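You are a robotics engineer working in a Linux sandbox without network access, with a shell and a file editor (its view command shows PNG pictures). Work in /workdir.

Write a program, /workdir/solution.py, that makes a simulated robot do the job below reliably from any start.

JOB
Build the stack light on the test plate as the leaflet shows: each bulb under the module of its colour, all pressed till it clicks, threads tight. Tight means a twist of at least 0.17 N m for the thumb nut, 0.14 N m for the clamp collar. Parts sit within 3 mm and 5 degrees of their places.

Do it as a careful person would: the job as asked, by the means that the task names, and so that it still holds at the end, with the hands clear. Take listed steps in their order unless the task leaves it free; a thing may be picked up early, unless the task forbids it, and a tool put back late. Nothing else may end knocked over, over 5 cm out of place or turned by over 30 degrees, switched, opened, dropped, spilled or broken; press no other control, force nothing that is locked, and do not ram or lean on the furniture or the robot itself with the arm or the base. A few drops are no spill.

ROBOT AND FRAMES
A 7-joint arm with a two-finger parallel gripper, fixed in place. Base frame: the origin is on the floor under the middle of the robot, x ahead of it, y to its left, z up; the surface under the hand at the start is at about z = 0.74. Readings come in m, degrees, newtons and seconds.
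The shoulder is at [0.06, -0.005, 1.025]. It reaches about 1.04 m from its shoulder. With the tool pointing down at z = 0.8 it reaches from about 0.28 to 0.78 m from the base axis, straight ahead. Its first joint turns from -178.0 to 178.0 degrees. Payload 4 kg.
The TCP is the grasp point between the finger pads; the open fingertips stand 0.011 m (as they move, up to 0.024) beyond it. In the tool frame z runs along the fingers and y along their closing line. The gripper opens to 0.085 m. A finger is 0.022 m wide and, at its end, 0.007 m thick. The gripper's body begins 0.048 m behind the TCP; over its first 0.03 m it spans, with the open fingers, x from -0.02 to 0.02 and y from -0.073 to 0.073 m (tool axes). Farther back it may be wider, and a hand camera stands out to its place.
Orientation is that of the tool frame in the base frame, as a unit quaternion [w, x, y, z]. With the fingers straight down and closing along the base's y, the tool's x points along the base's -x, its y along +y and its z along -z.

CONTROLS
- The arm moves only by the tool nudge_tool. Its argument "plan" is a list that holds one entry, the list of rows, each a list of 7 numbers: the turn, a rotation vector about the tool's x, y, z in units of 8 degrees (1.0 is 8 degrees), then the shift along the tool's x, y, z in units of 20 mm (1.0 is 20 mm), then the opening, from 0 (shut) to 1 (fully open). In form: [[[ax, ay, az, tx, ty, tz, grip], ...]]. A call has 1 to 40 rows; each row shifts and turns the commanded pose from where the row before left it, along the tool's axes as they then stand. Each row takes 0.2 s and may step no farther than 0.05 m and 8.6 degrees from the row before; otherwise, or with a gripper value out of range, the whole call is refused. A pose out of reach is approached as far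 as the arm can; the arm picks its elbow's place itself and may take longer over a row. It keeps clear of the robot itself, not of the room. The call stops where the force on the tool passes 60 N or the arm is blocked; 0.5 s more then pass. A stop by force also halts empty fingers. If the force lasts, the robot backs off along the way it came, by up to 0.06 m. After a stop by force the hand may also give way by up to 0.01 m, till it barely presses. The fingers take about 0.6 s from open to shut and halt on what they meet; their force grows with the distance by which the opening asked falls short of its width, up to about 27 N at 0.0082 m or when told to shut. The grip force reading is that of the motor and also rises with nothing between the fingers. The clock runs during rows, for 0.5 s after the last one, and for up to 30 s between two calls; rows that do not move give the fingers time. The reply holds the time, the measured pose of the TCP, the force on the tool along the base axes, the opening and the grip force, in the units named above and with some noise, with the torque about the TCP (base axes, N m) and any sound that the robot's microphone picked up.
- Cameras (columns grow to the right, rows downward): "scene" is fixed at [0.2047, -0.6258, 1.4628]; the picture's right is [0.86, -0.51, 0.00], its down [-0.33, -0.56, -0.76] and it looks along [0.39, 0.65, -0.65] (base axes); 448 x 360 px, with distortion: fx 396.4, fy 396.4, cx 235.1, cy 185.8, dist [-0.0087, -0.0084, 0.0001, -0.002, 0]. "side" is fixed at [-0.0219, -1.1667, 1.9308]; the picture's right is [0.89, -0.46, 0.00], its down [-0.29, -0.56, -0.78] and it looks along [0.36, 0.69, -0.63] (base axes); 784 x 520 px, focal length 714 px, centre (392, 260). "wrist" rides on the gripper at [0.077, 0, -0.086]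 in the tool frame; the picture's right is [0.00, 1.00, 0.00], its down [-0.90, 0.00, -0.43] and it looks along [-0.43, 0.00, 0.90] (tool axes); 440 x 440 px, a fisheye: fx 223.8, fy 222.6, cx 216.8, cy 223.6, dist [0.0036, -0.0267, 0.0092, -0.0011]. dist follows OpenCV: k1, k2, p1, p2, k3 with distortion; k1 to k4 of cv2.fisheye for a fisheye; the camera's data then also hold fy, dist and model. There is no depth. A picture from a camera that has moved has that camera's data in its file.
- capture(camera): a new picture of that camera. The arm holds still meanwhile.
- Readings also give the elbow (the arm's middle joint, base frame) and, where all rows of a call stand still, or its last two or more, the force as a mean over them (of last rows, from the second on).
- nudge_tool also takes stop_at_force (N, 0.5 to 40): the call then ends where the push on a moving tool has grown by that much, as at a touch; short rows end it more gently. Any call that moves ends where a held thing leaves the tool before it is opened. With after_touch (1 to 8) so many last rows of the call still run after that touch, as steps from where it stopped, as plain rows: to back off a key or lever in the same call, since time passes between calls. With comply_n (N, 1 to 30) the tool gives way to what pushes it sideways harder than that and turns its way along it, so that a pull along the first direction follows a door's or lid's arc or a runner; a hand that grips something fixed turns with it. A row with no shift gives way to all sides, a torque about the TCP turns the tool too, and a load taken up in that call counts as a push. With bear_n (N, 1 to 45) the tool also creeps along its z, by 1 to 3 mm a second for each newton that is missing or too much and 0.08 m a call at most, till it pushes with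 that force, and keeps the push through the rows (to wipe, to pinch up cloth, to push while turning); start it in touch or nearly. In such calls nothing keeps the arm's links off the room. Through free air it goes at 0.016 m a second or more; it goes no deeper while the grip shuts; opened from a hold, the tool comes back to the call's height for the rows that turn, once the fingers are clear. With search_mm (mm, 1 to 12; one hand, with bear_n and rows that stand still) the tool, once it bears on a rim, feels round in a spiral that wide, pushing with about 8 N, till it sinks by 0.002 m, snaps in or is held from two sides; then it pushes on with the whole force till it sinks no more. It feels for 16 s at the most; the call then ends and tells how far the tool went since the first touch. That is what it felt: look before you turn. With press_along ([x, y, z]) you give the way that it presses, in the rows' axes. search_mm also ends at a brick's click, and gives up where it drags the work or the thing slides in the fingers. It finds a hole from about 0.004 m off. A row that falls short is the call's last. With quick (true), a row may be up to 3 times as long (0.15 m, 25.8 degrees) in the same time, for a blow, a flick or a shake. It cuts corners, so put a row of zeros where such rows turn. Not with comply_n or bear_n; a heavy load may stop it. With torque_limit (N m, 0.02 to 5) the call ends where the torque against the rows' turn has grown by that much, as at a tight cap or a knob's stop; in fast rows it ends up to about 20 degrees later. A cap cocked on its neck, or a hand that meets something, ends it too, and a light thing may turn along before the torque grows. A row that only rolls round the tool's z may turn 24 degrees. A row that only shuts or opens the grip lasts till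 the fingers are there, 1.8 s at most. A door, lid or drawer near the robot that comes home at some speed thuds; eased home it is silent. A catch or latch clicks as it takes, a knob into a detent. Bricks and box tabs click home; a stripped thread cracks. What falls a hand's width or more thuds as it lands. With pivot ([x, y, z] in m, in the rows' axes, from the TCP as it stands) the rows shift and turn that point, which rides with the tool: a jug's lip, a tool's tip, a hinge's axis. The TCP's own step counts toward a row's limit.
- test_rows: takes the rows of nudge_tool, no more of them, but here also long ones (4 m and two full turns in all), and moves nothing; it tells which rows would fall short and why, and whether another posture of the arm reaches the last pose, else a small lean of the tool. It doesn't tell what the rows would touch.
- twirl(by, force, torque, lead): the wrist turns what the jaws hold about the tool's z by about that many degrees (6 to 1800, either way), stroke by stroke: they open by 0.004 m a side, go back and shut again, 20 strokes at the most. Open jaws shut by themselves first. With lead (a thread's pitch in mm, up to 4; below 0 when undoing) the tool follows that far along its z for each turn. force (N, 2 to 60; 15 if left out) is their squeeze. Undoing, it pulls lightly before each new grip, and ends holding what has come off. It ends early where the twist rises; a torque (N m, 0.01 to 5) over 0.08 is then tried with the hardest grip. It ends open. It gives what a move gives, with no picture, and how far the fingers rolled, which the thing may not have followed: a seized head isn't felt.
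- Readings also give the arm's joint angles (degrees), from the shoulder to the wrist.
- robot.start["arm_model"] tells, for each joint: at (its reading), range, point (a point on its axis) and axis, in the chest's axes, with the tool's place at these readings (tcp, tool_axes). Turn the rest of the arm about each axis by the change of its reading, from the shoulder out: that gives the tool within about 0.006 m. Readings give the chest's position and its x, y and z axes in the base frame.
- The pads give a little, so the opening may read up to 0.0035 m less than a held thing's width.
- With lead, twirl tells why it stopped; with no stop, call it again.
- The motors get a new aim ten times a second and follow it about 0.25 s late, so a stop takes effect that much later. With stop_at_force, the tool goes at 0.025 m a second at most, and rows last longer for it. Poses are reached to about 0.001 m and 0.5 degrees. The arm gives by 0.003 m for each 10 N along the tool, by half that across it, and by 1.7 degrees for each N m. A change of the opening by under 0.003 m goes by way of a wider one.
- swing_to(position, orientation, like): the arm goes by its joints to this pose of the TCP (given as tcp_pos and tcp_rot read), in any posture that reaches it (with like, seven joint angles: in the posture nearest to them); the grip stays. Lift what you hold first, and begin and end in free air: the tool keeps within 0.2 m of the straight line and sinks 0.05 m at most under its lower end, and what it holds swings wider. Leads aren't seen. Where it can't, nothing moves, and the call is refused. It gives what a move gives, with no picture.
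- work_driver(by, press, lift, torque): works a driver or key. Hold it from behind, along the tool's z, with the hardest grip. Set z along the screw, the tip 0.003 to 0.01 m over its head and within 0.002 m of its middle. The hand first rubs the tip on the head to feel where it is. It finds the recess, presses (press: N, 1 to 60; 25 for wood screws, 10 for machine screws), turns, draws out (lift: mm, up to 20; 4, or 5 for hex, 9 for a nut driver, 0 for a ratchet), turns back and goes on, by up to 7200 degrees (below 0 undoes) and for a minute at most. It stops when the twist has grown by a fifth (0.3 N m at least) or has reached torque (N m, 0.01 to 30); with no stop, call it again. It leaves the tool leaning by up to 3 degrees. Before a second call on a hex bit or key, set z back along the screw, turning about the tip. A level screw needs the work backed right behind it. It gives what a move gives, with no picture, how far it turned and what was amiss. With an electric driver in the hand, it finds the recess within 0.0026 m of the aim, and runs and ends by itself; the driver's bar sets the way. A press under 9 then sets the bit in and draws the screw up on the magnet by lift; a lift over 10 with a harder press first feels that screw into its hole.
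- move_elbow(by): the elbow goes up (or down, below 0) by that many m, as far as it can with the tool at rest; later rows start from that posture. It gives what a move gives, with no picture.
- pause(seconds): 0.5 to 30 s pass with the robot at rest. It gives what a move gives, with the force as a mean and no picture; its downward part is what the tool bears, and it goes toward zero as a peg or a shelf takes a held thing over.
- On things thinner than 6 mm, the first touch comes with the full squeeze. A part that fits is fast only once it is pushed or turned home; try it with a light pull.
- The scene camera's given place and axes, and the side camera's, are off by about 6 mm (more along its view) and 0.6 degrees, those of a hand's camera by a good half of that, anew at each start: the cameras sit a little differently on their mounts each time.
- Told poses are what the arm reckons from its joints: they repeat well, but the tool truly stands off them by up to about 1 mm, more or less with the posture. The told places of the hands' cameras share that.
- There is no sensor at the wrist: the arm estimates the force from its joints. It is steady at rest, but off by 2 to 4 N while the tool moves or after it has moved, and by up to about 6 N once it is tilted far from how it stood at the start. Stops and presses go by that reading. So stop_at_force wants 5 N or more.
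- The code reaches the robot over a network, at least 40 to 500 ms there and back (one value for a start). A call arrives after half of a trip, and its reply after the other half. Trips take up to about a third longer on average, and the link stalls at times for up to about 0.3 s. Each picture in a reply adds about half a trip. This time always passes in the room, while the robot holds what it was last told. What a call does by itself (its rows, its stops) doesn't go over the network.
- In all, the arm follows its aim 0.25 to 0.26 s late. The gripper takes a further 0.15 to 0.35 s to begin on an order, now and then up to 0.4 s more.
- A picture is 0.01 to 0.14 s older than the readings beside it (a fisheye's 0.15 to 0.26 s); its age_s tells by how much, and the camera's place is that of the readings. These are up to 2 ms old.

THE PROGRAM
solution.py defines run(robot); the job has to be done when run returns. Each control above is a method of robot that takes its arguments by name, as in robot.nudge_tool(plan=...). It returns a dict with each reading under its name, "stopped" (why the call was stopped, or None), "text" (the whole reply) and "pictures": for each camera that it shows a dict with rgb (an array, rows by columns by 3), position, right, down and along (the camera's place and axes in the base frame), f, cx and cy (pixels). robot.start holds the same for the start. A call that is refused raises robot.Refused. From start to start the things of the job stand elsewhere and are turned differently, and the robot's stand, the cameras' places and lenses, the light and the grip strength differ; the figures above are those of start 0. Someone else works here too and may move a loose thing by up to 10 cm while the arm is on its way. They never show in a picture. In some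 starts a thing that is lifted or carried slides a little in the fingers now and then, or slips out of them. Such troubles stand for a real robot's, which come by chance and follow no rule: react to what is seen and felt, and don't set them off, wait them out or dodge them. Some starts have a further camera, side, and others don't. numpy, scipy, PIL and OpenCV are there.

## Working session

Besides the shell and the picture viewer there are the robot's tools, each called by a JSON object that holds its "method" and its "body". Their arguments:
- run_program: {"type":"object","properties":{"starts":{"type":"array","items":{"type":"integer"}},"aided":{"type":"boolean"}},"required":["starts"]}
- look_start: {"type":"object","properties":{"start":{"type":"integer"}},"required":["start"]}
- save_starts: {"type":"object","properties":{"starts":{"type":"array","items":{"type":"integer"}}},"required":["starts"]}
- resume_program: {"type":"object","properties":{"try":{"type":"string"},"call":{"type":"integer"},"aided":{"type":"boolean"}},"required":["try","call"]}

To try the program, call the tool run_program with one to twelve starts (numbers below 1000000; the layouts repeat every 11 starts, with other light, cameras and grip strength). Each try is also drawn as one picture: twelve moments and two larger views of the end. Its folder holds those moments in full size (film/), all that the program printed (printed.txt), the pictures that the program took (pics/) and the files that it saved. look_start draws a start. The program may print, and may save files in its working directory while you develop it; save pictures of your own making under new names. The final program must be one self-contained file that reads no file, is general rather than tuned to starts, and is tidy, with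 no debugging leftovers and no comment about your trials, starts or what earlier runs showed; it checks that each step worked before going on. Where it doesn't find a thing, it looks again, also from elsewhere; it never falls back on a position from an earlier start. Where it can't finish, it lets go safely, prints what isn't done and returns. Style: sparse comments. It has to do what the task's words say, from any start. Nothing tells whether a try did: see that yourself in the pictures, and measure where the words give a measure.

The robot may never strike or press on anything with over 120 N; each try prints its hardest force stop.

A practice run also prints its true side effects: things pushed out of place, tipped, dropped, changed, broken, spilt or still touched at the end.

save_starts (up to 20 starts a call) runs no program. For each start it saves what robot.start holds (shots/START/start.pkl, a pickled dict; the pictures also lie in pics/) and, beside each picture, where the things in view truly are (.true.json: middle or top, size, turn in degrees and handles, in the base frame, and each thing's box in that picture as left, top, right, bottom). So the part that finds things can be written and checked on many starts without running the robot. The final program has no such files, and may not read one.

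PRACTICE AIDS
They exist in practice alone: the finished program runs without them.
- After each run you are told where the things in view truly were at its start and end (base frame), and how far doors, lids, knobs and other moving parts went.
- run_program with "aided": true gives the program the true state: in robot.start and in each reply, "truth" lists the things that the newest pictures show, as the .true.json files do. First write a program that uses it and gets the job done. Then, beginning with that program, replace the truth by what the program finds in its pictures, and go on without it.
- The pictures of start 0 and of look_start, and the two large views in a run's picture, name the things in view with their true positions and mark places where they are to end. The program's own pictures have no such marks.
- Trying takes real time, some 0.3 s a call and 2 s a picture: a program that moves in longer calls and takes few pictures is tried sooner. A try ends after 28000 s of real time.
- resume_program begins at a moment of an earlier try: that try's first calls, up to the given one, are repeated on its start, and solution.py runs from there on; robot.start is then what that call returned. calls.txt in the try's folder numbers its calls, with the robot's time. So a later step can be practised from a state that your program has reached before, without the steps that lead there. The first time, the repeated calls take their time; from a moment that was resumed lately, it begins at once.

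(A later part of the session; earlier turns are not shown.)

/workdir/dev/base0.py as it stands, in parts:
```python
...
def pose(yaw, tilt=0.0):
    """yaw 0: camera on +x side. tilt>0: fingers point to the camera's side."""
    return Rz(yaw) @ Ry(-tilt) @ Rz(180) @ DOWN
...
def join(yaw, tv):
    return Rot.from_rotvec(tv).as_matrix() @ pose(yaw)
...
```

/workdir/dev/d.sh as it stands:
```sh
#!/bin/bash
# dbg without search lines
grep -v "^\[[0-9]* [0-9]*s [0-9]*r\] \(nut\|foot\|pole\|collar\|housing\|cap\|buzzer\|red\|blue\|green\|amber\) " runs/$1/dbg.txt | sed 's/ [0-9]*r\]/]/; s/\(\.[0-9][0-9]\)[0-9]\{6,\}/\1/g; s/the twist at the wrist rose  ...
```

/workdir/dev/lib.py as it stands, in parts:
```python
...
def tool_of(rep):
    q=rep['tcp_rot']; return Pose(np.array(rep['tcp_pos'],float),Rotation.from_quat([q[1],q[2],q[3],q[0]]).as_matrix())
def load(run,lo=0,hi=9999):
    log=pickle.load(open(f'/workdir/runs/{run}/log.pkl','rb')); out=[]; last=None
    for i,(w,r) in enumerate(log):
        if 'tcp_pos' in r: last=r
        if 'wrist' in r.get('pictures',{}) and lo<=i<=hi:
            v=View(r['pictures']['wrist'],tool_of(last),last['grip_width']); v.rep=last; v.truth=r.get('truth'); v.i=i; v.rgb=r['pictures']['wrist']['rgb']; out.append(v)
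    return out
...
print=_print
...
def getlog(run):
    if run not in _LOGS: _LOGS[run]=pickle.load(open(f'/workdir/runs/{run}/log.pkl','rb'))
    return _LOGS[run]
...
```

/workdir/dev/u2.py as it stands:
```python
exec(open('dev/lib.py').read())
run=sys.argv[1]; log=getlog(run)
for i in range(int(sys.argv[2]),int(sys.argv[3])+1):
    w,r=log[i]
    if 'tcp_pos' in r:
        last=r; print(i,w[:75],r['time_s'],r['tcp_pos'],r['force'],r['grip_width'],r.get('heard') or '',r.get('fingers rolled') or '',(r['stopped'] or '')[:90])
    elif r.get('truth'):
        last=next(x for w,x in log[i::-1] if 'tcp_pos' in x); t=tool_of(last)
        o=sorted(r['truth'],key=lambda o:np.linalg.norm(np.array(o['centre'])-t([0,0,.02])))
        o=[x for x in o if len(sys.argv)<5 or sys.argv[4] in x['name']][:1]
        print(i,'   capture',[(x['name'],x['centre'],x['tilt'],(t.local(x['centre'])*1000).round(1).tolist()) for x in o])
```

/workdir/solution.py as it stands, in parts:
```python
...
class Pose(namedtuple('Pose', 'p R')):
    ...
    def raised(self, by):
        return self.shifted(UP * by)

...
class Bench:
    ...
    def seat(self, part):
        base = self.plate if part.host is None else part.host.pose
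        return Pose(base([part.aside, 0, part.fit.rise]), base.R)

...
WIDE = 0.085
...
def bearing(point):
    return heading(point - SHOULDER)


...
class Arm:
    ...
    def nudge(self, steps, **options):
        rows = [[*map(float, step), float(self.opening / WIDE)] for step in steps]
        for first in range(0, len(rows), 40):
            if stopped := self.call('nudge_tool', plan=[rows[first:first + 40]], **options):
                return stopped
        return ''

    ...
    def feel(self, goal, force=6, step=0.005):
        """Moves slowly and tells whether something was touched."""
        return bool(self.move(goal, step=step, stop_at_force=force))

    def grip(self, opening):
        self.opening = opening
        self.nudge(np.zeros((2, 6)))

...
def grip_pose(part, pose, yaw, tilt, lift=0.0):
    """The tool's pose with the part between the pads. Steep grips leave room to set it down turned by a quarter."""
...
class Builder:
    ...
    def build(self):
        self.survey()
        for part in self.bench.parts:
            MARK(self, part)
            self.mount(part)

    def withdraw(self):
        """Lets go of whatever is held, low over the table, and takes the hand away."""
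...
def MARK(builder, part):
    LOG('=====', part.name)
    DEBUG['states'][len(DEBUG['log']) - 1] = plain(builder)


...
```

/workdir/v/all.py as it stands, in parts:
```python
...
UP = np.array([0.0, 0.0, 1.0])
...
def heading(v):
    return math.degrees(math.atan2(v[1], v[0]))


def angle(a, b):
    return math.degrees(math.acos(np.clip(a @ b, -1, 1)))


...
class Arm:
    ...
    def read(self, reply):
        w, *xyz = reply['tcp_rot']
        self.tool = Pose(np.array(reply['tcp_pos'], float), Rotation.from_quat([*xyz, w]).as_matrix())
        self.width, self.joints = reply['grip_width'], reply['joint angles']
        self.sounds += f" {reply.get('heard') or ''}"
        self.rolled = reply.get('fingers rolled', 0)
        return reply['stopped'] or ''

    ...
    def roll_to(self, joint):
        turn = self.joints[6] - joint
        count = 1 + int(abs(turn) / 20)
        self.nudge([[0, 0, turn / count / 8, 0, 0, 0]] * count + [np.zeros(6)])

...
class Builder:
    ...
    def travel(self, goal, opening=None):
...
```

```bash
cd /workdir; for s in 0 2 3 5; do echo s$s; dev/d.sh 009_start$s | grep "twirl\|PRINT" | cut -d' ' -f1,3- | tr '\n' ';' ; echo; done; python3 dev/u2.py 009_start3 215 226 module; python3 - <<'E'
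exec(open('dev/lib.py').read())
log=getlog('009_start0')
for i in (64,67,70,73): print(log[i][1]['text'].replace('\n',' | ')[:700])
print(log[60][1].keys()); print([r['truth'][1] for w,r in log[80:84] if 'truth' in r and r['truth']][:1])
E
```

```text
s0
[58 twirl 930.0 2.1 17.3 0.0355 ;[61 twirl 930.0 4.1 13.3 0.0355 ;[64 twirl TIGHT 518.0 5.3 14.0 0.0355 ;[67 twirl 523.0 6.4 13.6 0.0363 ;[70 twirl TIGHT 223.0 6.9 12.9 0.0363 ;[73 twirl 751.0 8.6 12.5 0.0363 ;[76 twirl 460.0 9.6 11.7 0.0355 ;[79 twirl 750.0 11.3 13.5 0.0355 ;[95 twirl 910.0 2.0 18.2 0.0355 ;[98 twirl 910.0 4.0 13.2 0.0363 ;[101 twirl TIGHT 347.0 4.8 14.1 0.0363 ;[104 twirl 312.0 5.5 13.9 0.0363 ;[107 twirl TIGHT 278.0 6.1 12.9 0.0366 ;[110 twirl 493.0 7.2 13.0 0.0355 ;[113 twirl TIGHT 143.0 7.5 13.1 0.0355 ;[116 twirl TIGHT 202.0 8.0 11.2 0.0355 ;[130 PRINT the pole slid in the fingers; trying again;[166 twirl 920.0 2.6 30.8 0.0551 ;[169 twirl TIGHT 141.0 2.9 31.3 0.0562 ;[172 twirl TIGHT 2.0 3.0 31.4 0.0551 ;[351 PRINT not done: the nut is not screwed tight;
s2
[54 twirl 910.0 2.0 16.4 0.0351 ;[57 twirl 900.0 4.0 15.7 0.0363 ;[60 twirl TIGHT 373.0 4.9 15.0 0.0355 ;[63 twirl TIGHT 21.0 4.9 14.2 0.0363 ;[92 twirl 900.0 2.0 17.4 0.0363 ;[95 twirl 900.0 4.0 15.5 0.0351 ;[98 twirl TIGHT 379.0 4.8 14.9 0.0355 ;[101 twirl TIGHT 12.0 4.9 14.9 0.0363 ;[137 twirl 900.0 2.5 30.7 0.0569 ;[140 twirl TIGHT 144.0 2.9 31.3 0.0569 ;[143 twirl TIGHT 2.0 2.9 32.1 0.0562 ;[319 PRINT the stack light is built;
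s3
[55 twirl 920.0 2.0 18.5 0.0352 ;[58 twirl 920.0 4.1 16.2 0.0352 ;[61 twirl TIGHT 316.0 4.8 14.7 0.0355 ;[64 twirl TIGHT 2.0 4.8 15.0 0.0364 ;[93 twirl 910.0 2.0 17.8 0.0352 ;[96 twirl 910.0 4.0 15.8 0.0355 ;[99 twirl TIGHT 332.0 4.8 15.3 0.0364 ;[102 twirl TIGHT 2.0 4.8 15.3 0.0364 ;[133 twirl 910.0 2.5 31.0 0.0568 ;[136 twirl TIGHT 152.0 2.9 32.0 0.0547 ;[139 twirl TIGHT 2.0 3.0 31.4 0.0568 ;[320 PRINT not done: the green module was not heard to click;
s5
[57 twirl 920.0 2.0 18.7 0.0357 ;[60 twirl 920.0 4.1 14.9 0.036 ;[63 twirl TIGHT 316.0 4.8 15.1 0.0357 ;[66 twirl TIGHT 12.0 4.8 14.4 0.0364 ;[83 twirl 910.0 2.0 17.7 0.0364 ;[86 twirl 910.0 4.0 15.2 0.0364 ;[89 twirl TIGHT 383.0 4.9 16.1 0.0364 ;[92 twirl TIGHT 202.0 5.3 14.6 0.0357 ;[123 twirl 920.0 2.6 31.9 0.0553 ;[126 twirl TIGHT 141.0 2.9 30.4 0.0567 ;[129 twirl TIGHT 1.0 2.9 30.5 0.0553 ;[306 PRINT the stack light is built;
215 nudge_tool {'plan': 7, 'stop_at_force': 6} 859.3 [0.6067, -0.0786, 0.9343] [-0.4, 0.7, 1.1] 0.05   
216 nudge_tool {'plan': 8, 'stop_at_force': 6} 861.2 [0.6063, -0.0796, 0.9235] [-1.8, 0.2, -6.6] 0.05 snap  stopped in row 5: the force on the tool changed by as much as was asked; the commanded pos
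217 nudge_tool {'plan': 2} 864.1 [0.6097, -0.0786, 0.9285] [-0.4, -0.2, 1.1] 0.0621 pop  
218 nudge_tool {'plan': 5} 866.1 [0.6073, -0.0792, 0.9671] [-1.2, 0.2, 0.1] 0.0621   
219    capture [('light module', [0.616, -0.078, 0.909], 10, [-6.8, -1.5, 58.3])]
220 nudge_tool {'plan': 3} 868.4 [0.6069, -0.0793, 0.9749] [-0.4, 0.4, -0.3] 0.0621   
221 nudge_tool {'plan': 5} 870.4 [0.6096, -0.0789, 0.9702] [-1.7, -0.4, 1.0] 0.0   
222 nudge_tool {'plan': 13, 'stop_at_force': 15} 873.4 [0.6095, -0.0788, 0.9577] [-0.7, 0.7, 2.4] 0.0   stopped in row 10: the force on the tool changed by as much as was asked; the commanded po
223 nudge_tool {'plan': 3} 874.9 [0.6092, -0.0788, 0.9732] [-0.5, 0.1, -0.4] 0.0   
224 nudge_tool {'plan': 3} 876.5 [0.6086, -0.0787, 0.9703] [0.4, 0.8, -1.2] 0.0   
225 nudge_tool {'plan': 13, 'stop_at_force': 30} 880.1 [0.6098, -0.079, 0.9572] [-5.2, 2.3, 26.7] 0.0   
226 nudge_tool {'plan': 3} 881.6 [0.6085, -0.079, 0.9574] [-2.0, 1.4, 3.4] 0.0   
time_s: 322.2 | tcp_pos: [0.5572, 0.017, 0.7835] | tcp_rot: [0.003, 0.991, -0.131, 0.002] | force: [0.2, 0.5, -0.2] | mean force: [-0.19, 0.31, -0.34] | moment: [-0.06, 0.02, -0.22] | grip_width: 0.0355 | gripper_force: 0.0 | joint angles: [11.3, 43.9, 14.7, 95.8, -14.7, 42.0, -4.6] | elbow: [0.3491, 0.0519, 1.3271] | chest position: [-0.0001, -0.0001, 1.0248] | chest axes: [[1.0, 0.0, 0.0], [0.0, 1.0, 0.0], [0.0, 0.0, 1.0]] | fingers rolled: 518.0 | strokes: 9 | stopped: the twist at the wrist rose to the torque asked for
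time_s: 390.0 | tcp_pos: [0.5584, 0.0167, 0.7831] | tcp_rot: [-0.002, -0.126, 0.992, 0.002] | force: [0.6, -0.7, -1.0] | mean force: [0.42, -0.86, -0.83] | moment: [0.12, -0.08, -0.08] | grip_width: 0.0363 | gripper_force: 0.1 | joint angles: [27.7, 50.4, 43.8, 95.8, -42.7, 52.3, -132.0] | elbow: [0.3531, 0.1459, 1.29] | chest position: [-0.0001, -0.0001, 1.0248] | chest axes: [[1.0, 0.0, 0.0], [0.0, 1.0, 0.0], [0.0, 0.0, 1.0]] | fingers rolled: 523.0 | strokes: 8
time_s: 432.5 | tcp_pos: [0.5572, 0.0168, 0.7824] | tcp_rot: [0.001, 0.907, -0.42, 0.002] | force: [-0.3, -0.9, -0.7] | mean force: [-0.42, -0.6, -0.54] | moment: [0.21, -0.23, 0.03] | grip_width: 0.0363 | gripper_force: 0.0 | joint angles: [-0.3, 43.8, -3.6, 95.2, 4.2, 41.0, -55.1] | elbow: [0.3509, -0.0071, 1.329] | chest position: [-0.0001, -0.0001, 1.0248] | chest axes: [[1.0, 0.0, 0.0], [0.0, 1.0, 0.0], [0.0, 0.0, 1.0]] | fingers rolled: 223.0 | strokes: 5 | stopped: the twist at the wrist rose to the torque asked for
time_s: 501.9 | tcp_pos: [0.5571, 0.0162, 0.782] | tcp_rot: [-0.002, 0.192, 0.981, 0.0] | force: [-0.6, -0.4, -1.3] | mean force: [-0.37, -0.08, -1.4] | moment: [0.24, -0.36, 0.02] | grip_width: 0.0363 | gripper_force: 0.1 | joint angles: [29.9, 51.9, 47.9, 96.1, -46.3, 54.1, -166.0] | elbow: [0.3529, 0.1601, 1.281] | chest position: [-0.0001, -0.0001, 1.0248] | chest axes: [[1.0, 0.0, 0.0], [0.0, 1.0, 0.0], [0.0, 0.0, 1.0]] | fingers rolled: 751.0 | strokes: 7
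dict_keys(['stopped', 'text', 'time_s', 'tcp_pos', 'tcp_rot', 'force', 'mean force', 'moment', 'grip_width', 'gripper_force', 'joint angles', 'elbow', "joints allow a turn about the tool's z of", 'chest position', 'chest axes', 'truth', 'pictures'])
[{'name': 'thumb nut', 'centre': [0.408, -0.264, 0.747], 'size': [0.024, 0.024, 0.014], 'yaw': 65.0, 'tilt': 0, 'foot_top_z': [0.74, 0.754]}]
```

```bash
cd /workdir; python3 - <<'E'
exec(open('dev/lib.py').read())
log=getlog('009_start3')
print(log[216][1]['text']); print(log[217][1]['text']); print(log[222][1]['text'][-330:]); print(log[225][1]['text'][-300:])
for s in (0,2,3,5):
  log=getlog(f'009_start{s}'); out=[]
  for i,(w,r) in enumerate(log):
    if w=="nudge_tool {'plan': 2}" and 'tcp_pos' in log[i-1][1] and 'snap' in (log[i-1][1].get('heard') or ''):
        a=log[i-1][1]; out.append(f"{i}:{((np.array(r['tcp_pos'])-a['tcp_pos'])*1000).round(1)} f{a['force'][2]} t{angle(tool_of(a).axis,-UP):.0f}")
  print(s,' '.join(out))
E
```

```text
time_s: 861.2
tcp_pos: [0.6063, -0.0796, 0.9235]
tcp_rot: [0.003, 0.991, -0.034, 0.13]
force: [-1.8, 0.2, -6.6]
moment: [-0.29, 0.02, 0.15]
grip_width: 0.05
gripper_force: 41.5
joint angles: [-12.5, 29.7, -4.7, 92.8, 1.3, 42.7, 4.0]
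elbow: [0.262, -0.05, 1.3911]
joints allow a turn about the tool's z of: [230.0, -220.0]
chest position: [0.0, -0.0001, 1.0248]
chest axes: [[1.0, 0.0, -0.0002], [0.0, 1.0, 0.0001], [0.0002, -0.0001, 1.0]]
heard: snap
stopped in row 5: the force on the tool changed by as much as was asked; the commanded pose now lies on the row's line, as far along as the tool got
time_s: 864.1
tcp_pos: [0.6097, -0.0786, 0.9285]
tcp_rot: [0.003, 0.99, -0.033, 0.135]
force: [-0.4, -0.2, 1.1]
mean force: [-0.26, 0.02, 0.74]
moment: [0.1, 0.17, 0.13]
grip_width: 0.0621
gripper_force: 0.0
joint angles: [-12.3, 29.5, -4.7, 92.3, 1.3, 42.9, 3.9]
elbow: [0.2611, -0.049, 1.391]
joints allow a turn about the tool's z of: [230.0, -220.0]
chest position: [-0.0001, -0.0001, 1.0248]
chest axes: [[1.0, 0.0, 0.0], [0.0, 1.0, 0.0], [0.0, 0.0, 1.0]]
heard: pop
0.048, 1.3601]
joints allow a turn about the tool's z of: [210.0, -210.0]
chest position: [-0.0001, -0.0001, 1.0248]
chest axes: [[1.0, 0.0, 0.0], [0.0, 1.0, 0.0], [0.0, 0.0, 1.0]]
stopped in row 10: the force on the tool changed by as much as was asked; the commanded pose now lies on the row's line, as far along as the tool got
p_width: 0.0
gripper_force: 32.0
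joint angles: [-9.6, 37.3, -2.3, 70.1, 1.4, 72.4, -0.7]
elbow: [0.3101, -0.0481, 1.3598]
joints allow a turn about the tool's z of: [210.0, -210.0]
chest position: [-0.0007, 0.0001, 1.0246]
chest axes: [[1.0, 0.0, 0.0006], [0.0, 1.0, -0.0001], [-0.0006, 0.0001, 1.0]]
0 148:[1.2 1.1 1. ] f-2.7 t1 206:[1.3 0.1 0.1] f-0.2 t8 221:[0.6 1.6 0.1] f-1.6 t0 236:[0. 0. 0.] f-0.1 t8 251:[0. 0. 0.] f0.0 t8 266:[0. 0. 0.] f0.1 t0 281:[0.4 0.8 0.4] f-1.4 t8 296:[0.1 0.1 0. ] f-0.8 t0 311:[0. 0. 0.] f-1.6 t0 327:[0. 0. 0.] f-0.6 t0
2 176:[0. 0. 0.] f-0.1 t0 192:[-0.1 -0.2  1. ] f-0.3 t0 207:[0.  0.2 0. ] f2.1 t0 223:[ 0.2 -0.1  0.5] f-0.3 t15 238:[ 0.   0.  -0.1] f0.2 t0 253:[ 0.6 -0.2  0.7] f-1.8 t15 268:[0. 0. 0.] f0.9 t22 283:[0. 0. 0.] f0.1 t0 298:[0. 0. 0.] f0.9 t0 314:[-0.3  0.   0. ] f10.5 t0
3 118:[0.  0.  0.9] f-1.6 t7 155:[0.4 0.3 1.1] f-3.4 t0 170:[0. 0. 0.] f-0.2 t0 186:[0.  0.1 0.4] f-0.6 t0 202:[0.1 0.1 1.2] f0.3 t0 217:[3.4 1.  5. ] f-6.6 t15 256:[0.1 0.1 0. ] f-1.5 t0 271:[0.  0.1 0. ] f1.4 t0 287:[0.1 0.  0. ] f0.1 t0 301:[0.3 0.1 0.5] f-0.1 t0 316:[ 0.7 -0.3  0.3] f-0.3 t0
5 108:[0. 0. 0.] f0.6 t0 163:[ 0.3  0.4 -0.1] f0.6 t1 179:[0.6 1.1 1.1] f-1.4 t8 194:[0. 0. 0.] f0.7 t8 210:[0.6 0.6 0.4] f0.8 t0 226:[0.2 0.1 0.3] f0.6 t0 241:[ 0.8  0.8 -0.2] f1.3 t0 257:[0. 0. 0.] f2.4 t0 273:[0. 0. 0.] f1.9 t0 288:[0. 0. 0.] f0.8 t0 302:[ 0.  -0.1  0.1] f-6.1 t8
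```

```bash
cd /workdir; cat > dev/mk.py <<'E'
"""mk.py RUN CALL [script]: solution.py that resumes from a MARK state (the last one at or before CALL)."""
import sys,pickle,glob,base64
run,call=sys.argv[1],int(sys.argv[2])
S=pickle.load(open(f'/workdir/runs/{run}/states.pkl','rb')); k=max(k for k in S if k<=call)
src=''.join(open(f).read() for f in sorted(glob.glob('/workdir/src/*.py')))
body=open(sys.argv[3]).read() if len(sys.argv)>3 else '''
def script(B, robot):
    B.survey = lambda: None
    B.build()
    B.withdraw()
    print('doubts', B.doubts)
'''
src+=f'''

import base64
STATE = pickle.loads(base64.b64decode({base64.b64encode(pickle.dumps(S[k]))!r}))
{body}

def _run(robot):
    r = robot.pause(seconds=0.5); r['pictures'] = robot.capture(camera='wrist')['pictures']; robot.start = r
    B = Builder(robot); b, d = B.bench, STATE; P = lambda x: None if x is None else Pose(*x)
    b.plate, b.rack, b.leaflet = P(d['plate']), P(d['rack']), P(d['leaflet']); b.table = (P(d['table'][0]), d['table'][1]); b.tint, b.mount = d['tint'], d['mount']
    for p, (x, s) in zip(b.parts, d['parts']): p.pose, p.state = P(x), s
    B.arm.opening = d['opening']
    script(B, robot)
'''
open('/workdir/solution.py','w').write(src); print('state at',k)
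E
cat > dev/x1.py <<'E'
def script(B, robot):
    arm, b = B.arm, B.bench
    part = b.parts[1]; part.state = 'seated'; part.pose = b.seat(part).raised(-0.0055)
    arm.opening = 0.033
    def yaw():
        T = robot.capture(camera='wrist')['truth']
        t = min((t for t in T if 'nut' in t['name']), key=lambda t: np.linalg.norm(t['centre'] - part.middle))
        return t['yaw'], t['centre'][2]
    def roll(by, n):
        out = []
        for _ in range(n):
            r = robot.nudge_tool(plan=[[[0, 0, by / 8, 0, 0, 0, arm.opening / WIDE]] + [[0, 0, 0, 0, 0, 0, arm.opening / WIDE]] * 2]); arm.read(r)
            out.append(r['moment'][2])
        print(' roll', by, 'grip', r['gripper_force'], out)
    print('yaw', yaw())
    arm.feel(grip_pose(part, part.pose, bearing(part.pose.p), 0))
    roll(1, 5)
    arm.grip(0); roll(0, 2); roll(0.5, 16); arm.grip(0.033); roll(0, 2)
    print('yaw', yaw())
    roll(-1, 5)
    arm.grip(0); roll(0, 2); roll(-0.5, 24); arm.grip(0.033); roll(0, 2)
    print('yaw', yaw())
    for lim in (0.02, 0.04, 0.08):
        print(lim, [bool(arm.nudge([[0, 0, s * 1.5, 0, 0, 0]] * 6, torque_limit=lim)) for s in (1, -1, 1, -1)])
E
python3 dev/mk.py 009_start0 65 dev/x1.py; sed -n '60,68p' runs/009_start0/calls.txt | cut -c1-120
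```

```text
state at 45
60 190.1 s nudge_tool
61 252.1 s twirl
62 255.4 s nudge_tool
63 257.3 s nudge_tool
64 322.2 s twirl
65 323.5 s nudge_tool
66 324.8 s nudge_tool
67 390.0 s twirl
68 392.9 s nudge_tool
```

{"method": "resume_program", "body": {"try": "009_start0", "call": 65, "aided": true}}

```text
start 0: the program ran to its end; ended at 426 s after 80 calls; force stops 0; side effects: none; picture: runs/010_start0/film.png
truly, at the start (base frame, m): tower foot middle [0.705, -0.152, 0.756], turned -178.0 degrees; thumb nut middle [0.408, -0.264, 0.747], turned 65.0 degrees; thumb nut middle [0.676, -0.063, 0.747], turned 4.0 degrees; tower pole middle [0.598, -0.28, 0.781], turned -90.0 degrees; clamp collar middle [0.361, -0.119, 0.747], turned -130.0 degrees; terminal housing middle [0.41, 0.116, 0.761], turned -143.0 degrees; led bulb middle [0.486, 0.068, 0.755], turned 5.0 degrees; light module middle [0.521, 0.225, 0.761], turned -83.0 degrees; led bulb middle [0.719, -0.305, 0.755], turned 50.0 degrees; light module middle [0.688, 0.379, 0.761], turned 61.0 degrees; led bulb middle [0.507, -0.063, 0.755], turned -126.0 degrees; light module middle [0.726, 0.288, 0.761], turned 160.0 degrees; led bulb middle [0.433, -0.195, 0.755], turned 63.0 degrees; light module middle [0.504, 0.358, 0.761], turned -150.0 degrees; buzzer middle [0.655, 0.09, 0.756], turned 78.0 degrees; top cap middle [0.76, 0.206, 0.749], turned 167.0 degrees
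truly, at the end (base frame, m): tower foot middle [0.559, 0.07, 0.764], turned -90.0 degrees; thumb nut middle [0.408, -0.264, 0.747], turned 65.0 degrees; thumb nut middle [0.558, 0.016, 0.761], turned 17.0 degrees; tower pole middle [0.598, -0.28, 0.781], turned -90.0 degrees; clamp collar middle [0.361, -0.119, 0.747], turned -130.0 degrees; terminal housing middle [0.41, 0.116, 0.761], turned -143.0 degrees; led bulb middle [0.486, 0.068, 0.755], turned 5.0 degrees; light module middle [0.521, 0.225, 0.761], turned -83.0 degrees; led bulb middle [0.719, -0.305, 0.755], turned 50.0 degrees; light module middle [0.688, 0.379, 0.761], turned 61.0 degrees; led bulb middle [0.507, -0.063, 0.755], turned -126.0 degrees; light module middle [0.726, 0.288, 0.761], turned 160.0 degrees; led bulb middle [0.433, -0.195, 0.755], turned 63.0 degrees; light module middle [0.504, 0.358, 0.761], turned -150.0 degrees; buzzer middle [0.655, 0.09, 0.756], turned 78.0 degrees; top cap middle [0.76, 0.206, 0.749], turned 167.0 degrees
yaw (4.0, 0.761)
 roll 1 grip 0.0 [0.03, -0.11, 0.0, -0.07, -0.02]
 roll 0 grip 27.4 [0.05, -0.05]
 roll 0.5 grip 26.7 [-0.04, -0.07, 0.01, -0.09, -0.02, 0.08, -0.03, 0.01, 0.07, 0.01, 0.03, 0.12, 0.1, 0.09, 0.11, 0.22]
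 roll 0 grip 0.1 [0.08, 0.12]
yaw (5.0, 0.761)
 roll -1 grip 0.0 [0.21, 0.24, 0.2, 0.2, 0.02]
 roll 0 grip 26.6 [-0.01, -0.04]
 roll -0.5 grip 26.6 [-0.05, -0.1, -0.15, -0.05, -0.01, -0.07, -0.05, -0.14, -0.08, -0.09, -0.05, -0.04, 0.01, -0.1, 0.01, -0.1, -0.22, -0.12, 0.01, -0.11, 0.0, -0.04, -0.02, -0.12]
 roll 0 grip 0.0 [-0.05, -0.02]
yaw (17.0, 0.761)
0.02 [True, True, True, True]
0.04 [True, False, True, True]
0.08 [True, False, True, False]
real 424 calls 81
```

```bash
cd /workdir; cat > dev/x1.py <<'E'
def script(B, robot):
    arm, b = B.arm, B.bench
    part = b.parts[1]; part.state = 'seated'; part.pose = b.seat(part).raised(-0.0055)
    arm.opening = 0.033
    def state(tag):
        m = [robot.pause(seconds=0.5)['moment'][2] for _ in range(12)]
        c = robot.capture(camera='wrist')
        t = min((t for t in c['truth'] if 'nut' in t['name']), key=lambda t: np.linalg.norm(t['centre'] - part.middle))
        print(tag, 'nut', t['yaw'], 'tool %.2f' % heading(c['pictures']['wrist']['right']), 'Mz %.3f %.3f sd %.3f' % (np.mean(m[:6]), np.mean(m[6:]), np.std(m)), arm.width)
    def roll(by):
        arm.nudge([[0, 0, by / 8, 0, 0, 0], np.zeros(6)]); state(f'roll {by}')
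    arm.feel(grip_pose(part, part.pose, bearing(part.pose.p), 0))
    state('open'); arm.grip(0); state('shut')
    for by in (2, 4, 8, 16): roll(by)
    arm.grip(0.033); state('open'); arm.grip(0); state('shut')
    for by in (-1, -2, -4, -8, -16, -16, 16, 8, 8, 8, 8, 8, 8): roll(by)
    arm.grip(0.033); state('open')
E
python3 dev/mk.py 009_start0 65 dev/x1.py
```

```text
state at 45
```

{"method": "resume_program", "body": {"try": "009_start0", "call": 65, "aided": true}}

```text
start 0: the program ran to its end; ended at 668 s after 310 calls; force stops 0; side effects: none; picture: runs/011_start0/film.png
truly, at the start (base frame, m): tower foot middle [0.705, -0.152, 0.756], turned -178.0 degrees; thumb nut middle [0.408, -0.264, 0.747], turned 65.0 degrees; thumb nut middle [0.676, -0.063, 0.747], turned 4.0 degrees; tower pole middle [0.598, -0.28, 0.781], turned -90.0 degrees; clamp collar middle [0.361, -0.119, 0.747], turned -130.0 degrees; terminal housing middle [0.41, 0.116, 0.761], turned -143.0 degrees; led bulb middle [0.486, 0.068, 0.755], turned 5.0 degrees; light module middle [0.521, 0.225, 0.761], turned -83.0 degrees; led bulb middle [0.719, -0.305, 0.755], turned 50.0 degrees; light module middle [0.688, 0.379, 0.761], turned 61.0 degrees; led bulb middle [0.507, -0.063, 0.755], turned -126.0 degrees; light module middle [0.726, 0.288, 0.761], turned 160.0 degrees; led bulb middle [0.433, -0.195, 0.755], turned 63.0 degrees; light module middle [0.504, 0.358, 0.761], turned -150.0 degrees; buzzer middle [0.655, 0.09, 0.756], turned 78.0 degrees; top cap middle [0.76, 0.206, 0.749], turned 167.0 degrees
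truly, at the end (base frame, m): tower foot middle [0.559, 0.07, 0.764], turned -90.0 degrees; thumb nut middle [0.408, -0.264, 0.747], turned 65.0 degrees; thumb nut middle [0.558, 0.016, 0.761], turned 6.0 degrees; tower pole middle [0.598, -0.28, 0.781], turned -90.0 degrees; clamp collar middle [0.361, -0.119, 0.747], turned -130.0 degrees; terminal housing middle [0.41, 0.116, 0.761], turned -143.0 degrees; led bulb middle [0.486, 0.068, 0.755], turned 5.0 degrees; light module middle [0.521, 0.225, 0.761], turned -83.0 degrees; led bulb middle [0.719, -0.305, 0.755], turned 50.0 degrees; light module middle [0.688, 0.379, 0.761], turned 61.0 degrees; led bulb middle [0.507, -0.063, 0.755], turned -126.0 degrees; light module middle [0.726, 0.288, 0.761], turned 160.0 degrees; led bulb middle [0.433, -0.195, 0.755], turned 63.0 degrees; light module middle [0.504, 0.358, 0.761], turned -150.0 degrees; buzzer middle [0.655, 0.09, 0.756], turned 78.0 degrees; top cap middle [0.76, 0.206, 0.749], turned 167.0 degrees
open nut 4.0 tool -87.85 Mz -0.012 0.025 sd 0.026 0.0329
shut nut 4.0 tool -87.87 Mz -0.012 0.048 sd 0.065 0.0241
roll 2 nut 4.0 tool -89.93 Mz 0.102 0.067 sd 0.067 0.0241
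roll 4 nut 5.0 tool -93.93 Mz 0.115 -0.025 sd 0.073 0.0237
roll 8 nut 5.0 tool -101.62 Mz 0.093 0.030 sd 0.057 0.0233
roll 16 nut 5.0 tool -118.12 Mz 0.060 0.000 sd 0.070 0.0241
open nut 5.0 tool -117.64 Mz 0.002 0.075 sd 0.040 0.0329
shut nut 5.0 tool -117.66 Mz 0.078 0.037 sd 0.064 0.0241
roll -1 nut 6.0 tool -116.92 Mz 0.050 0.005 sd 0.035 0.0241
roll -2 nut 6.0 tool -114.81 Mz 0.018 0.048 sd 0.049 0.0241
roll -4 nut 6.0 tool -110.70 Mz 0.058 0.068 sd 0.023 0.0241
roll -8 nut 6.0 tool -102.50 Mz 0.095 0.092 sd 0.058 0.0237
roll -16 nut 17.0 tool -86.84 Mz -0.030 -0.007 sd 0.056 0.0233
roll -16 nut 33.0 tool -70.82 Mz -0.042 0.037 sd 0.046 0.0233
roll 16 nut 18.0 tool -86.92 Mz 0.080 0.120 sd 0.060 0.0233
roll 8 nut 12.0 tool -94.70 Mz 0.117 0.090 sd 0.046 0.0233
roll 8 nut 6.0 tool -102.49 Mz 0.197 0.238 sd 0.046 0.0237
roll 8 nut 6.0 tool -110.49 Mz 0.135 0.192 sd 0.037 0.0241
roll 8 nut 6.0 tool -118.76 Mz -0.105 -0.167 sd 0.072 0.0241
roll 8 nut 7.0 tool -126.50 Mz 0.202 0.077 sd 0.071 0.0233
roll 8 nut 6.0 tool -134.39 Mz 0.083 0.033 sd 0.051 0.0237
open nut 6.0 tool -134.89 Mz -0.097 -0.098 sd 0.012 0.0326
real 432 calls 311
```

```bash
cd /workdir; cat > dev/x2.py <<'E'
def script(B, robot):
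    arm, b = B.arm, B.bench
    for k in (1, 2, 4):
        b.parts[k].state = 'seated'; b.parts[k].pose = b.seat(b.parts[k]).raised(-b.parts[k].thread.length)
    for k in (4, 1):
        part = b.parts[k]
        def yaw():
            c = robot.capture(camera='wrist')
            t = min((t for t in c['truth'] if part.kind in t['name']), key=lambda t: np.linalg.norm(t['centre'] - part.middle))
            return t['yaw'], t['centre'][2]
        arm.opening = part.fit.width + 0.009
        g = grip_pose(part, part.pose, bearing(part.pose.p), 0)
        if k == 1:
            B.travel(g.raised(0.09), arm.opening)
        arm.feel(g); roll = arm.joints[6]
        print(part.name, yaw())
        for T in (0.25, 0.3, 0.35, 0.4, 0.5, 0.7, 1.2):
            arm.sounds = ''
            r = robot.twirl(by=90, torque=T); arm.read(r)
            arm.roll_to(roll)
            print(' ', T, (r['stopped'] or '')[:70], r['fingers rolled'], r['strokes'], arm.sounds.strip(), yaw())
            arm.feel(g)
E
python3 dev/mk.py 009_start3 140 dev/x2.py; sed -n '139,143p' runs/009_start3/calls.txt
```

```text
state at 120
139 719.2 s twirl
140 721.0 s nudge_tool
141 722.8 s nudge_tool
142 723.2 s capture
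143 726.4 s move_elbow
```

{"method": "resume_program", "body": {"try": "009_start3", "call": 140, "aided": true}}

```text
start 3: the program ran to its end; ended at 901 s after 65 calls; force stops 0; side effects: tower pole is still touched; picture: runs/012_start3/film.png
truly, at the start (base frame, m): tower foot middle [0.718, -0.112, 0.756], turned -99.0 degrees; thumb nut middle [0.576, -0.208, 0.747], turned -77.0 degrees; thumb nut middle [0.758, -0.294, 0.747], turned -91.0 degrees; tower pole middle [0.648, -0.43, 0.781], turned -90.0 degrees; clamp collar middle [0.548, -0.383, 0.747], turned -13.0 degrees; terminal housing middle [0.478, -0.05, 0.761], turned -141.0 degrees; led bulb middle [0.595, -0.395, 0.755], turned 8.0 degrees; light module middle [0.608, 0.251, 0.761], turned 170.0 degrees; led bulb middle [0.583, -0.258, 0.755], turned 33.0 degrees; light module middle [0.811, 0.137, 0.761], turned -18.0 degrees; led bulb middle [0.525, -0.133, 0.755], turned -63.0 degrees; light module middle [0.483, 0.212, 0.761], turned -50.0 degrees; led bulb middle [0.699, -0.223, 0.755], turned -33.0 degrees; light module middle [0.705, 0.064, 0.761], turned 178.0 degrees; buzzer middle [0.719, 0.152, 0.756], turned -110.0 degrees; top cap middle [0.551, 0.095, 0.749], turned -93.0 degrees
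truly, at the end (base frame, m): tower foot middle [0.609, -0.08, 0.764], turned -90.0 degrees; thumb nut middle [0.608, -0.134, 0.761], turned -87.0 degrees; thumb nut middle [0.608, -0.026, 0.761], turned -93.0 degrees; tower pole middle [0.609, -0.08, 0.791], turned -60.0 degrees; clamp collar middle [0.609, -0.08, 0.778], turned 17.0 degrees; terminal housing middle [0.478, -0.05, 0.761], turned -141.0 degrees; led bulb middle [0.595, -0.395, 0.755], turned 8.0 degrees; light module middle [0.608, 0.251, 0.761], turned 170.0 degrees; led bulb middle [0.583, -0.258, 0.755], turned 33.0 degrees; light module middle [0.811, 0.137, 0.761], turned -18.0 degrees; led bulb middle [0.525, -0.133, 0.755], turned -63.0 degrees; light module middle [0.483, 0.212, 0.761], turned -50.0 degrees; led bulb middle [0.699, -0.223, 0.755], turned -33.0 degrees; light module middle [0.705, 0.064, 0.761], turned 178.0 degrees; buzzer middle [0.719, 0.152, 0.756], turned -110.0 degrees; top cap middle [0.551, 0.095, 0.749], turned -93.0 degrees
collar (19.0, 0.778)
  0.25 the twist at the wrist rose to the torque asked for 1.0 2  (18.0, 0.778)
  0.3 the twist at the wrist rose to the torque asked for 2.0 2  (19.0, 0.778)
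  0.35 the twist at the wrist rose to the torque asked for 1.0 2  (18.0, 0.778)
  0.4 the twist at the wrist rose to the torque asked for 2.0 2  (18.0, 0.778)
  0.5 the twist at the wrist rose to the torque asked for 7.0 2  (20.0, 0.778)
  0.7 the twist at the wrist rose to the torque asked for 10.0 2  (19.0, 0.778)
  1.2  90.0 2  (17.0, 0.778)
nut (-87.0, 0.761)
  0.25 the jaws are shut, and hold nothing 0.0 0  (-87.0, 0.761)
  0.3 the jaws are shut, and hold nothing 0.0 0  (-87.0, 0.761)
  0.35 the jaws are shut, and hold nothing 0.0 0  (-87.0, 0.761)
  0.4 the jaws are shut, and hold nothing 0.0 0  (-87.0, 0.761)
  0.5 the jaws are shut, and hold nothing 0.0 0  (-87.0, 0.761)
  0.7 the jaws are shut, and hold nothing 0.0 0  (-87.0, 0.761)
  1.2 the jaws are shut, and hold nothing 0.0 0  (-87.0, 0.761)
real 1028 calls 66
```

```bash
cd /workdir; sed -i 's/for k in (1, 2, 4):/for k in (1,):/; s/for k in (4, 1):/for k in (1,):/; s/if k == 1:/if False:/; s/(0.25, 0.3, 0.35, 0.4, 0.5, 0.7, 1.2)/(0.2, 0.25, 0.3, 0.35, 0.4, 0.5, 0.7, 1.2, 1.2)/' dev/x2.py; python3 dev/mk.py 009_start3 62 dev/x2.py; sed -n '61,64p' runs/009_start3/calls.txt
```

```text
state at 43
61 298.5 s twirl
62 301.1 s nudge_tool
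63 302.6 s nudge_tool
64 314.6 s twirl
```

{"method": "resume_program", "body": {"try": "009_start3", "call": 62, "aided": true}}

```text
start 3: the program ran to its end; ended at 449 s after 40 calls; force stops 0; side effects: none; picture: runs/013_start3/film.png
truly, at the start (base frame, m): tower foot middle [0.718, -0.112, 0.756], turned -99.0 degrees; thumb nut middle [0.576, -0.208, 0.747], turned -77.0 degrees; thumb nut middle [0.758, -0.294, 0.747], turned -91.0 degrees; tower pole middle [0.648, -0.43, 0.781], turned -90.0 degrees; clamp collar middle [0.548, -0.383, 0.747], turned -13.0 degrees; terminal housing middle [0.478, -0.05, 0.761], turned -141.0 degrees; led bulb middle [0.595, -0.395, 0.755], turned 8.0 degrees; light module middle [0.608, 0.251, 0.761], turned 170.0 degrees; led bulb middle [0.583, -0.258, 0.755], turned 33.0 degrees; light module middle [0.811, 0.137, 0.761], turned -18.0 degrees; led bulb middle [0.525, -0.133, 0.755], turned -63.0 degrees; light module middle [0.483, 0.212, 0.761], turned -50.0 degrees; led bulb middle [0.699, -0.223, 0.755], turned -33.0 degrees; light module middle [0.705, 0.064, 0.761], turned 178.0 degrees; buzzer middle [0.719, 0.152, 0.756], turned -110.0 degrees; top cap middle [0.551, 0.095, 0.749], turned -93.0 degrees
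truly, at the end (base frame, m): tower foot middle [0.609, -0.08, 0.764], turned -90.0 degrees; thumb nut middle [0.608, -0.134, 0.761], turned -94.0 degrees; thumb nut middle [0.758, -0.294, 0.747], turned -91.0 degrees; tower pole middle [0.648, -0.43, 0.781], turned -90.0 degrees; clamp collar middle [0.548, -0.383, 0.747], turned -13.0 degrees; terminal housing middle [0.478, -0.05, 0.761], turned -141.0 degrees; led bulb middle [0.595, -0.395, 0.755], turned 8.0 degrees; light module middle [0.608, 0.251, 0.761], turned 170.0 degrees; led bulb middle [0.583, -0.258, 0.755], turned 33.0 degrees; light module middle [0.811, 0.137, 0.761], turned -18.0 degrees; led bulb middle [0.525, -0.133, 0.755], turned -63.0 degrees; light module middle [0.483, 0.212, 0.761], turned -50.0 degrees; led bulb middle [0.699, -0.223, 0.755], turned -33.0 degrees; light module middle [0.705, 0.064, 0.761], turned 178.0 degrees; buzzer middle [0.719, 0.152, 0.756], turned -110.0 degrees; top cap middle [0.551, 0.095, 0.749], turned -93.0 degrees
nut (-74.0, 0.761)
  0.2 the twist at the wrist rose to the torque asked for 15.0 2  (-77.0, 0.761)
  0.25 the twist at the wrist rose to the torque asked for 1.0 2  (-85.0, 0.761)
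  0.3 the twist at the wrist rose to the torque asked for 1.0 2  (-90.0, 0.761)
  0.35 the twist at the wrist rose to the torque asked for 2.0 2  (-90.0, 0.761)
  0.4 the twist at the wrist rose to the torque asked for 2.0 2  (-90.0, 0.761)
  0.5  90.0 3  (-92.0, 0.761)
  0.7  90.0 2  (-92.0, 0.761)
  1.2  90.0 2  (-93.0, 0.761)
  1.2  90.0 2  (-94.0, 0.761)
real 488 calls 41
```

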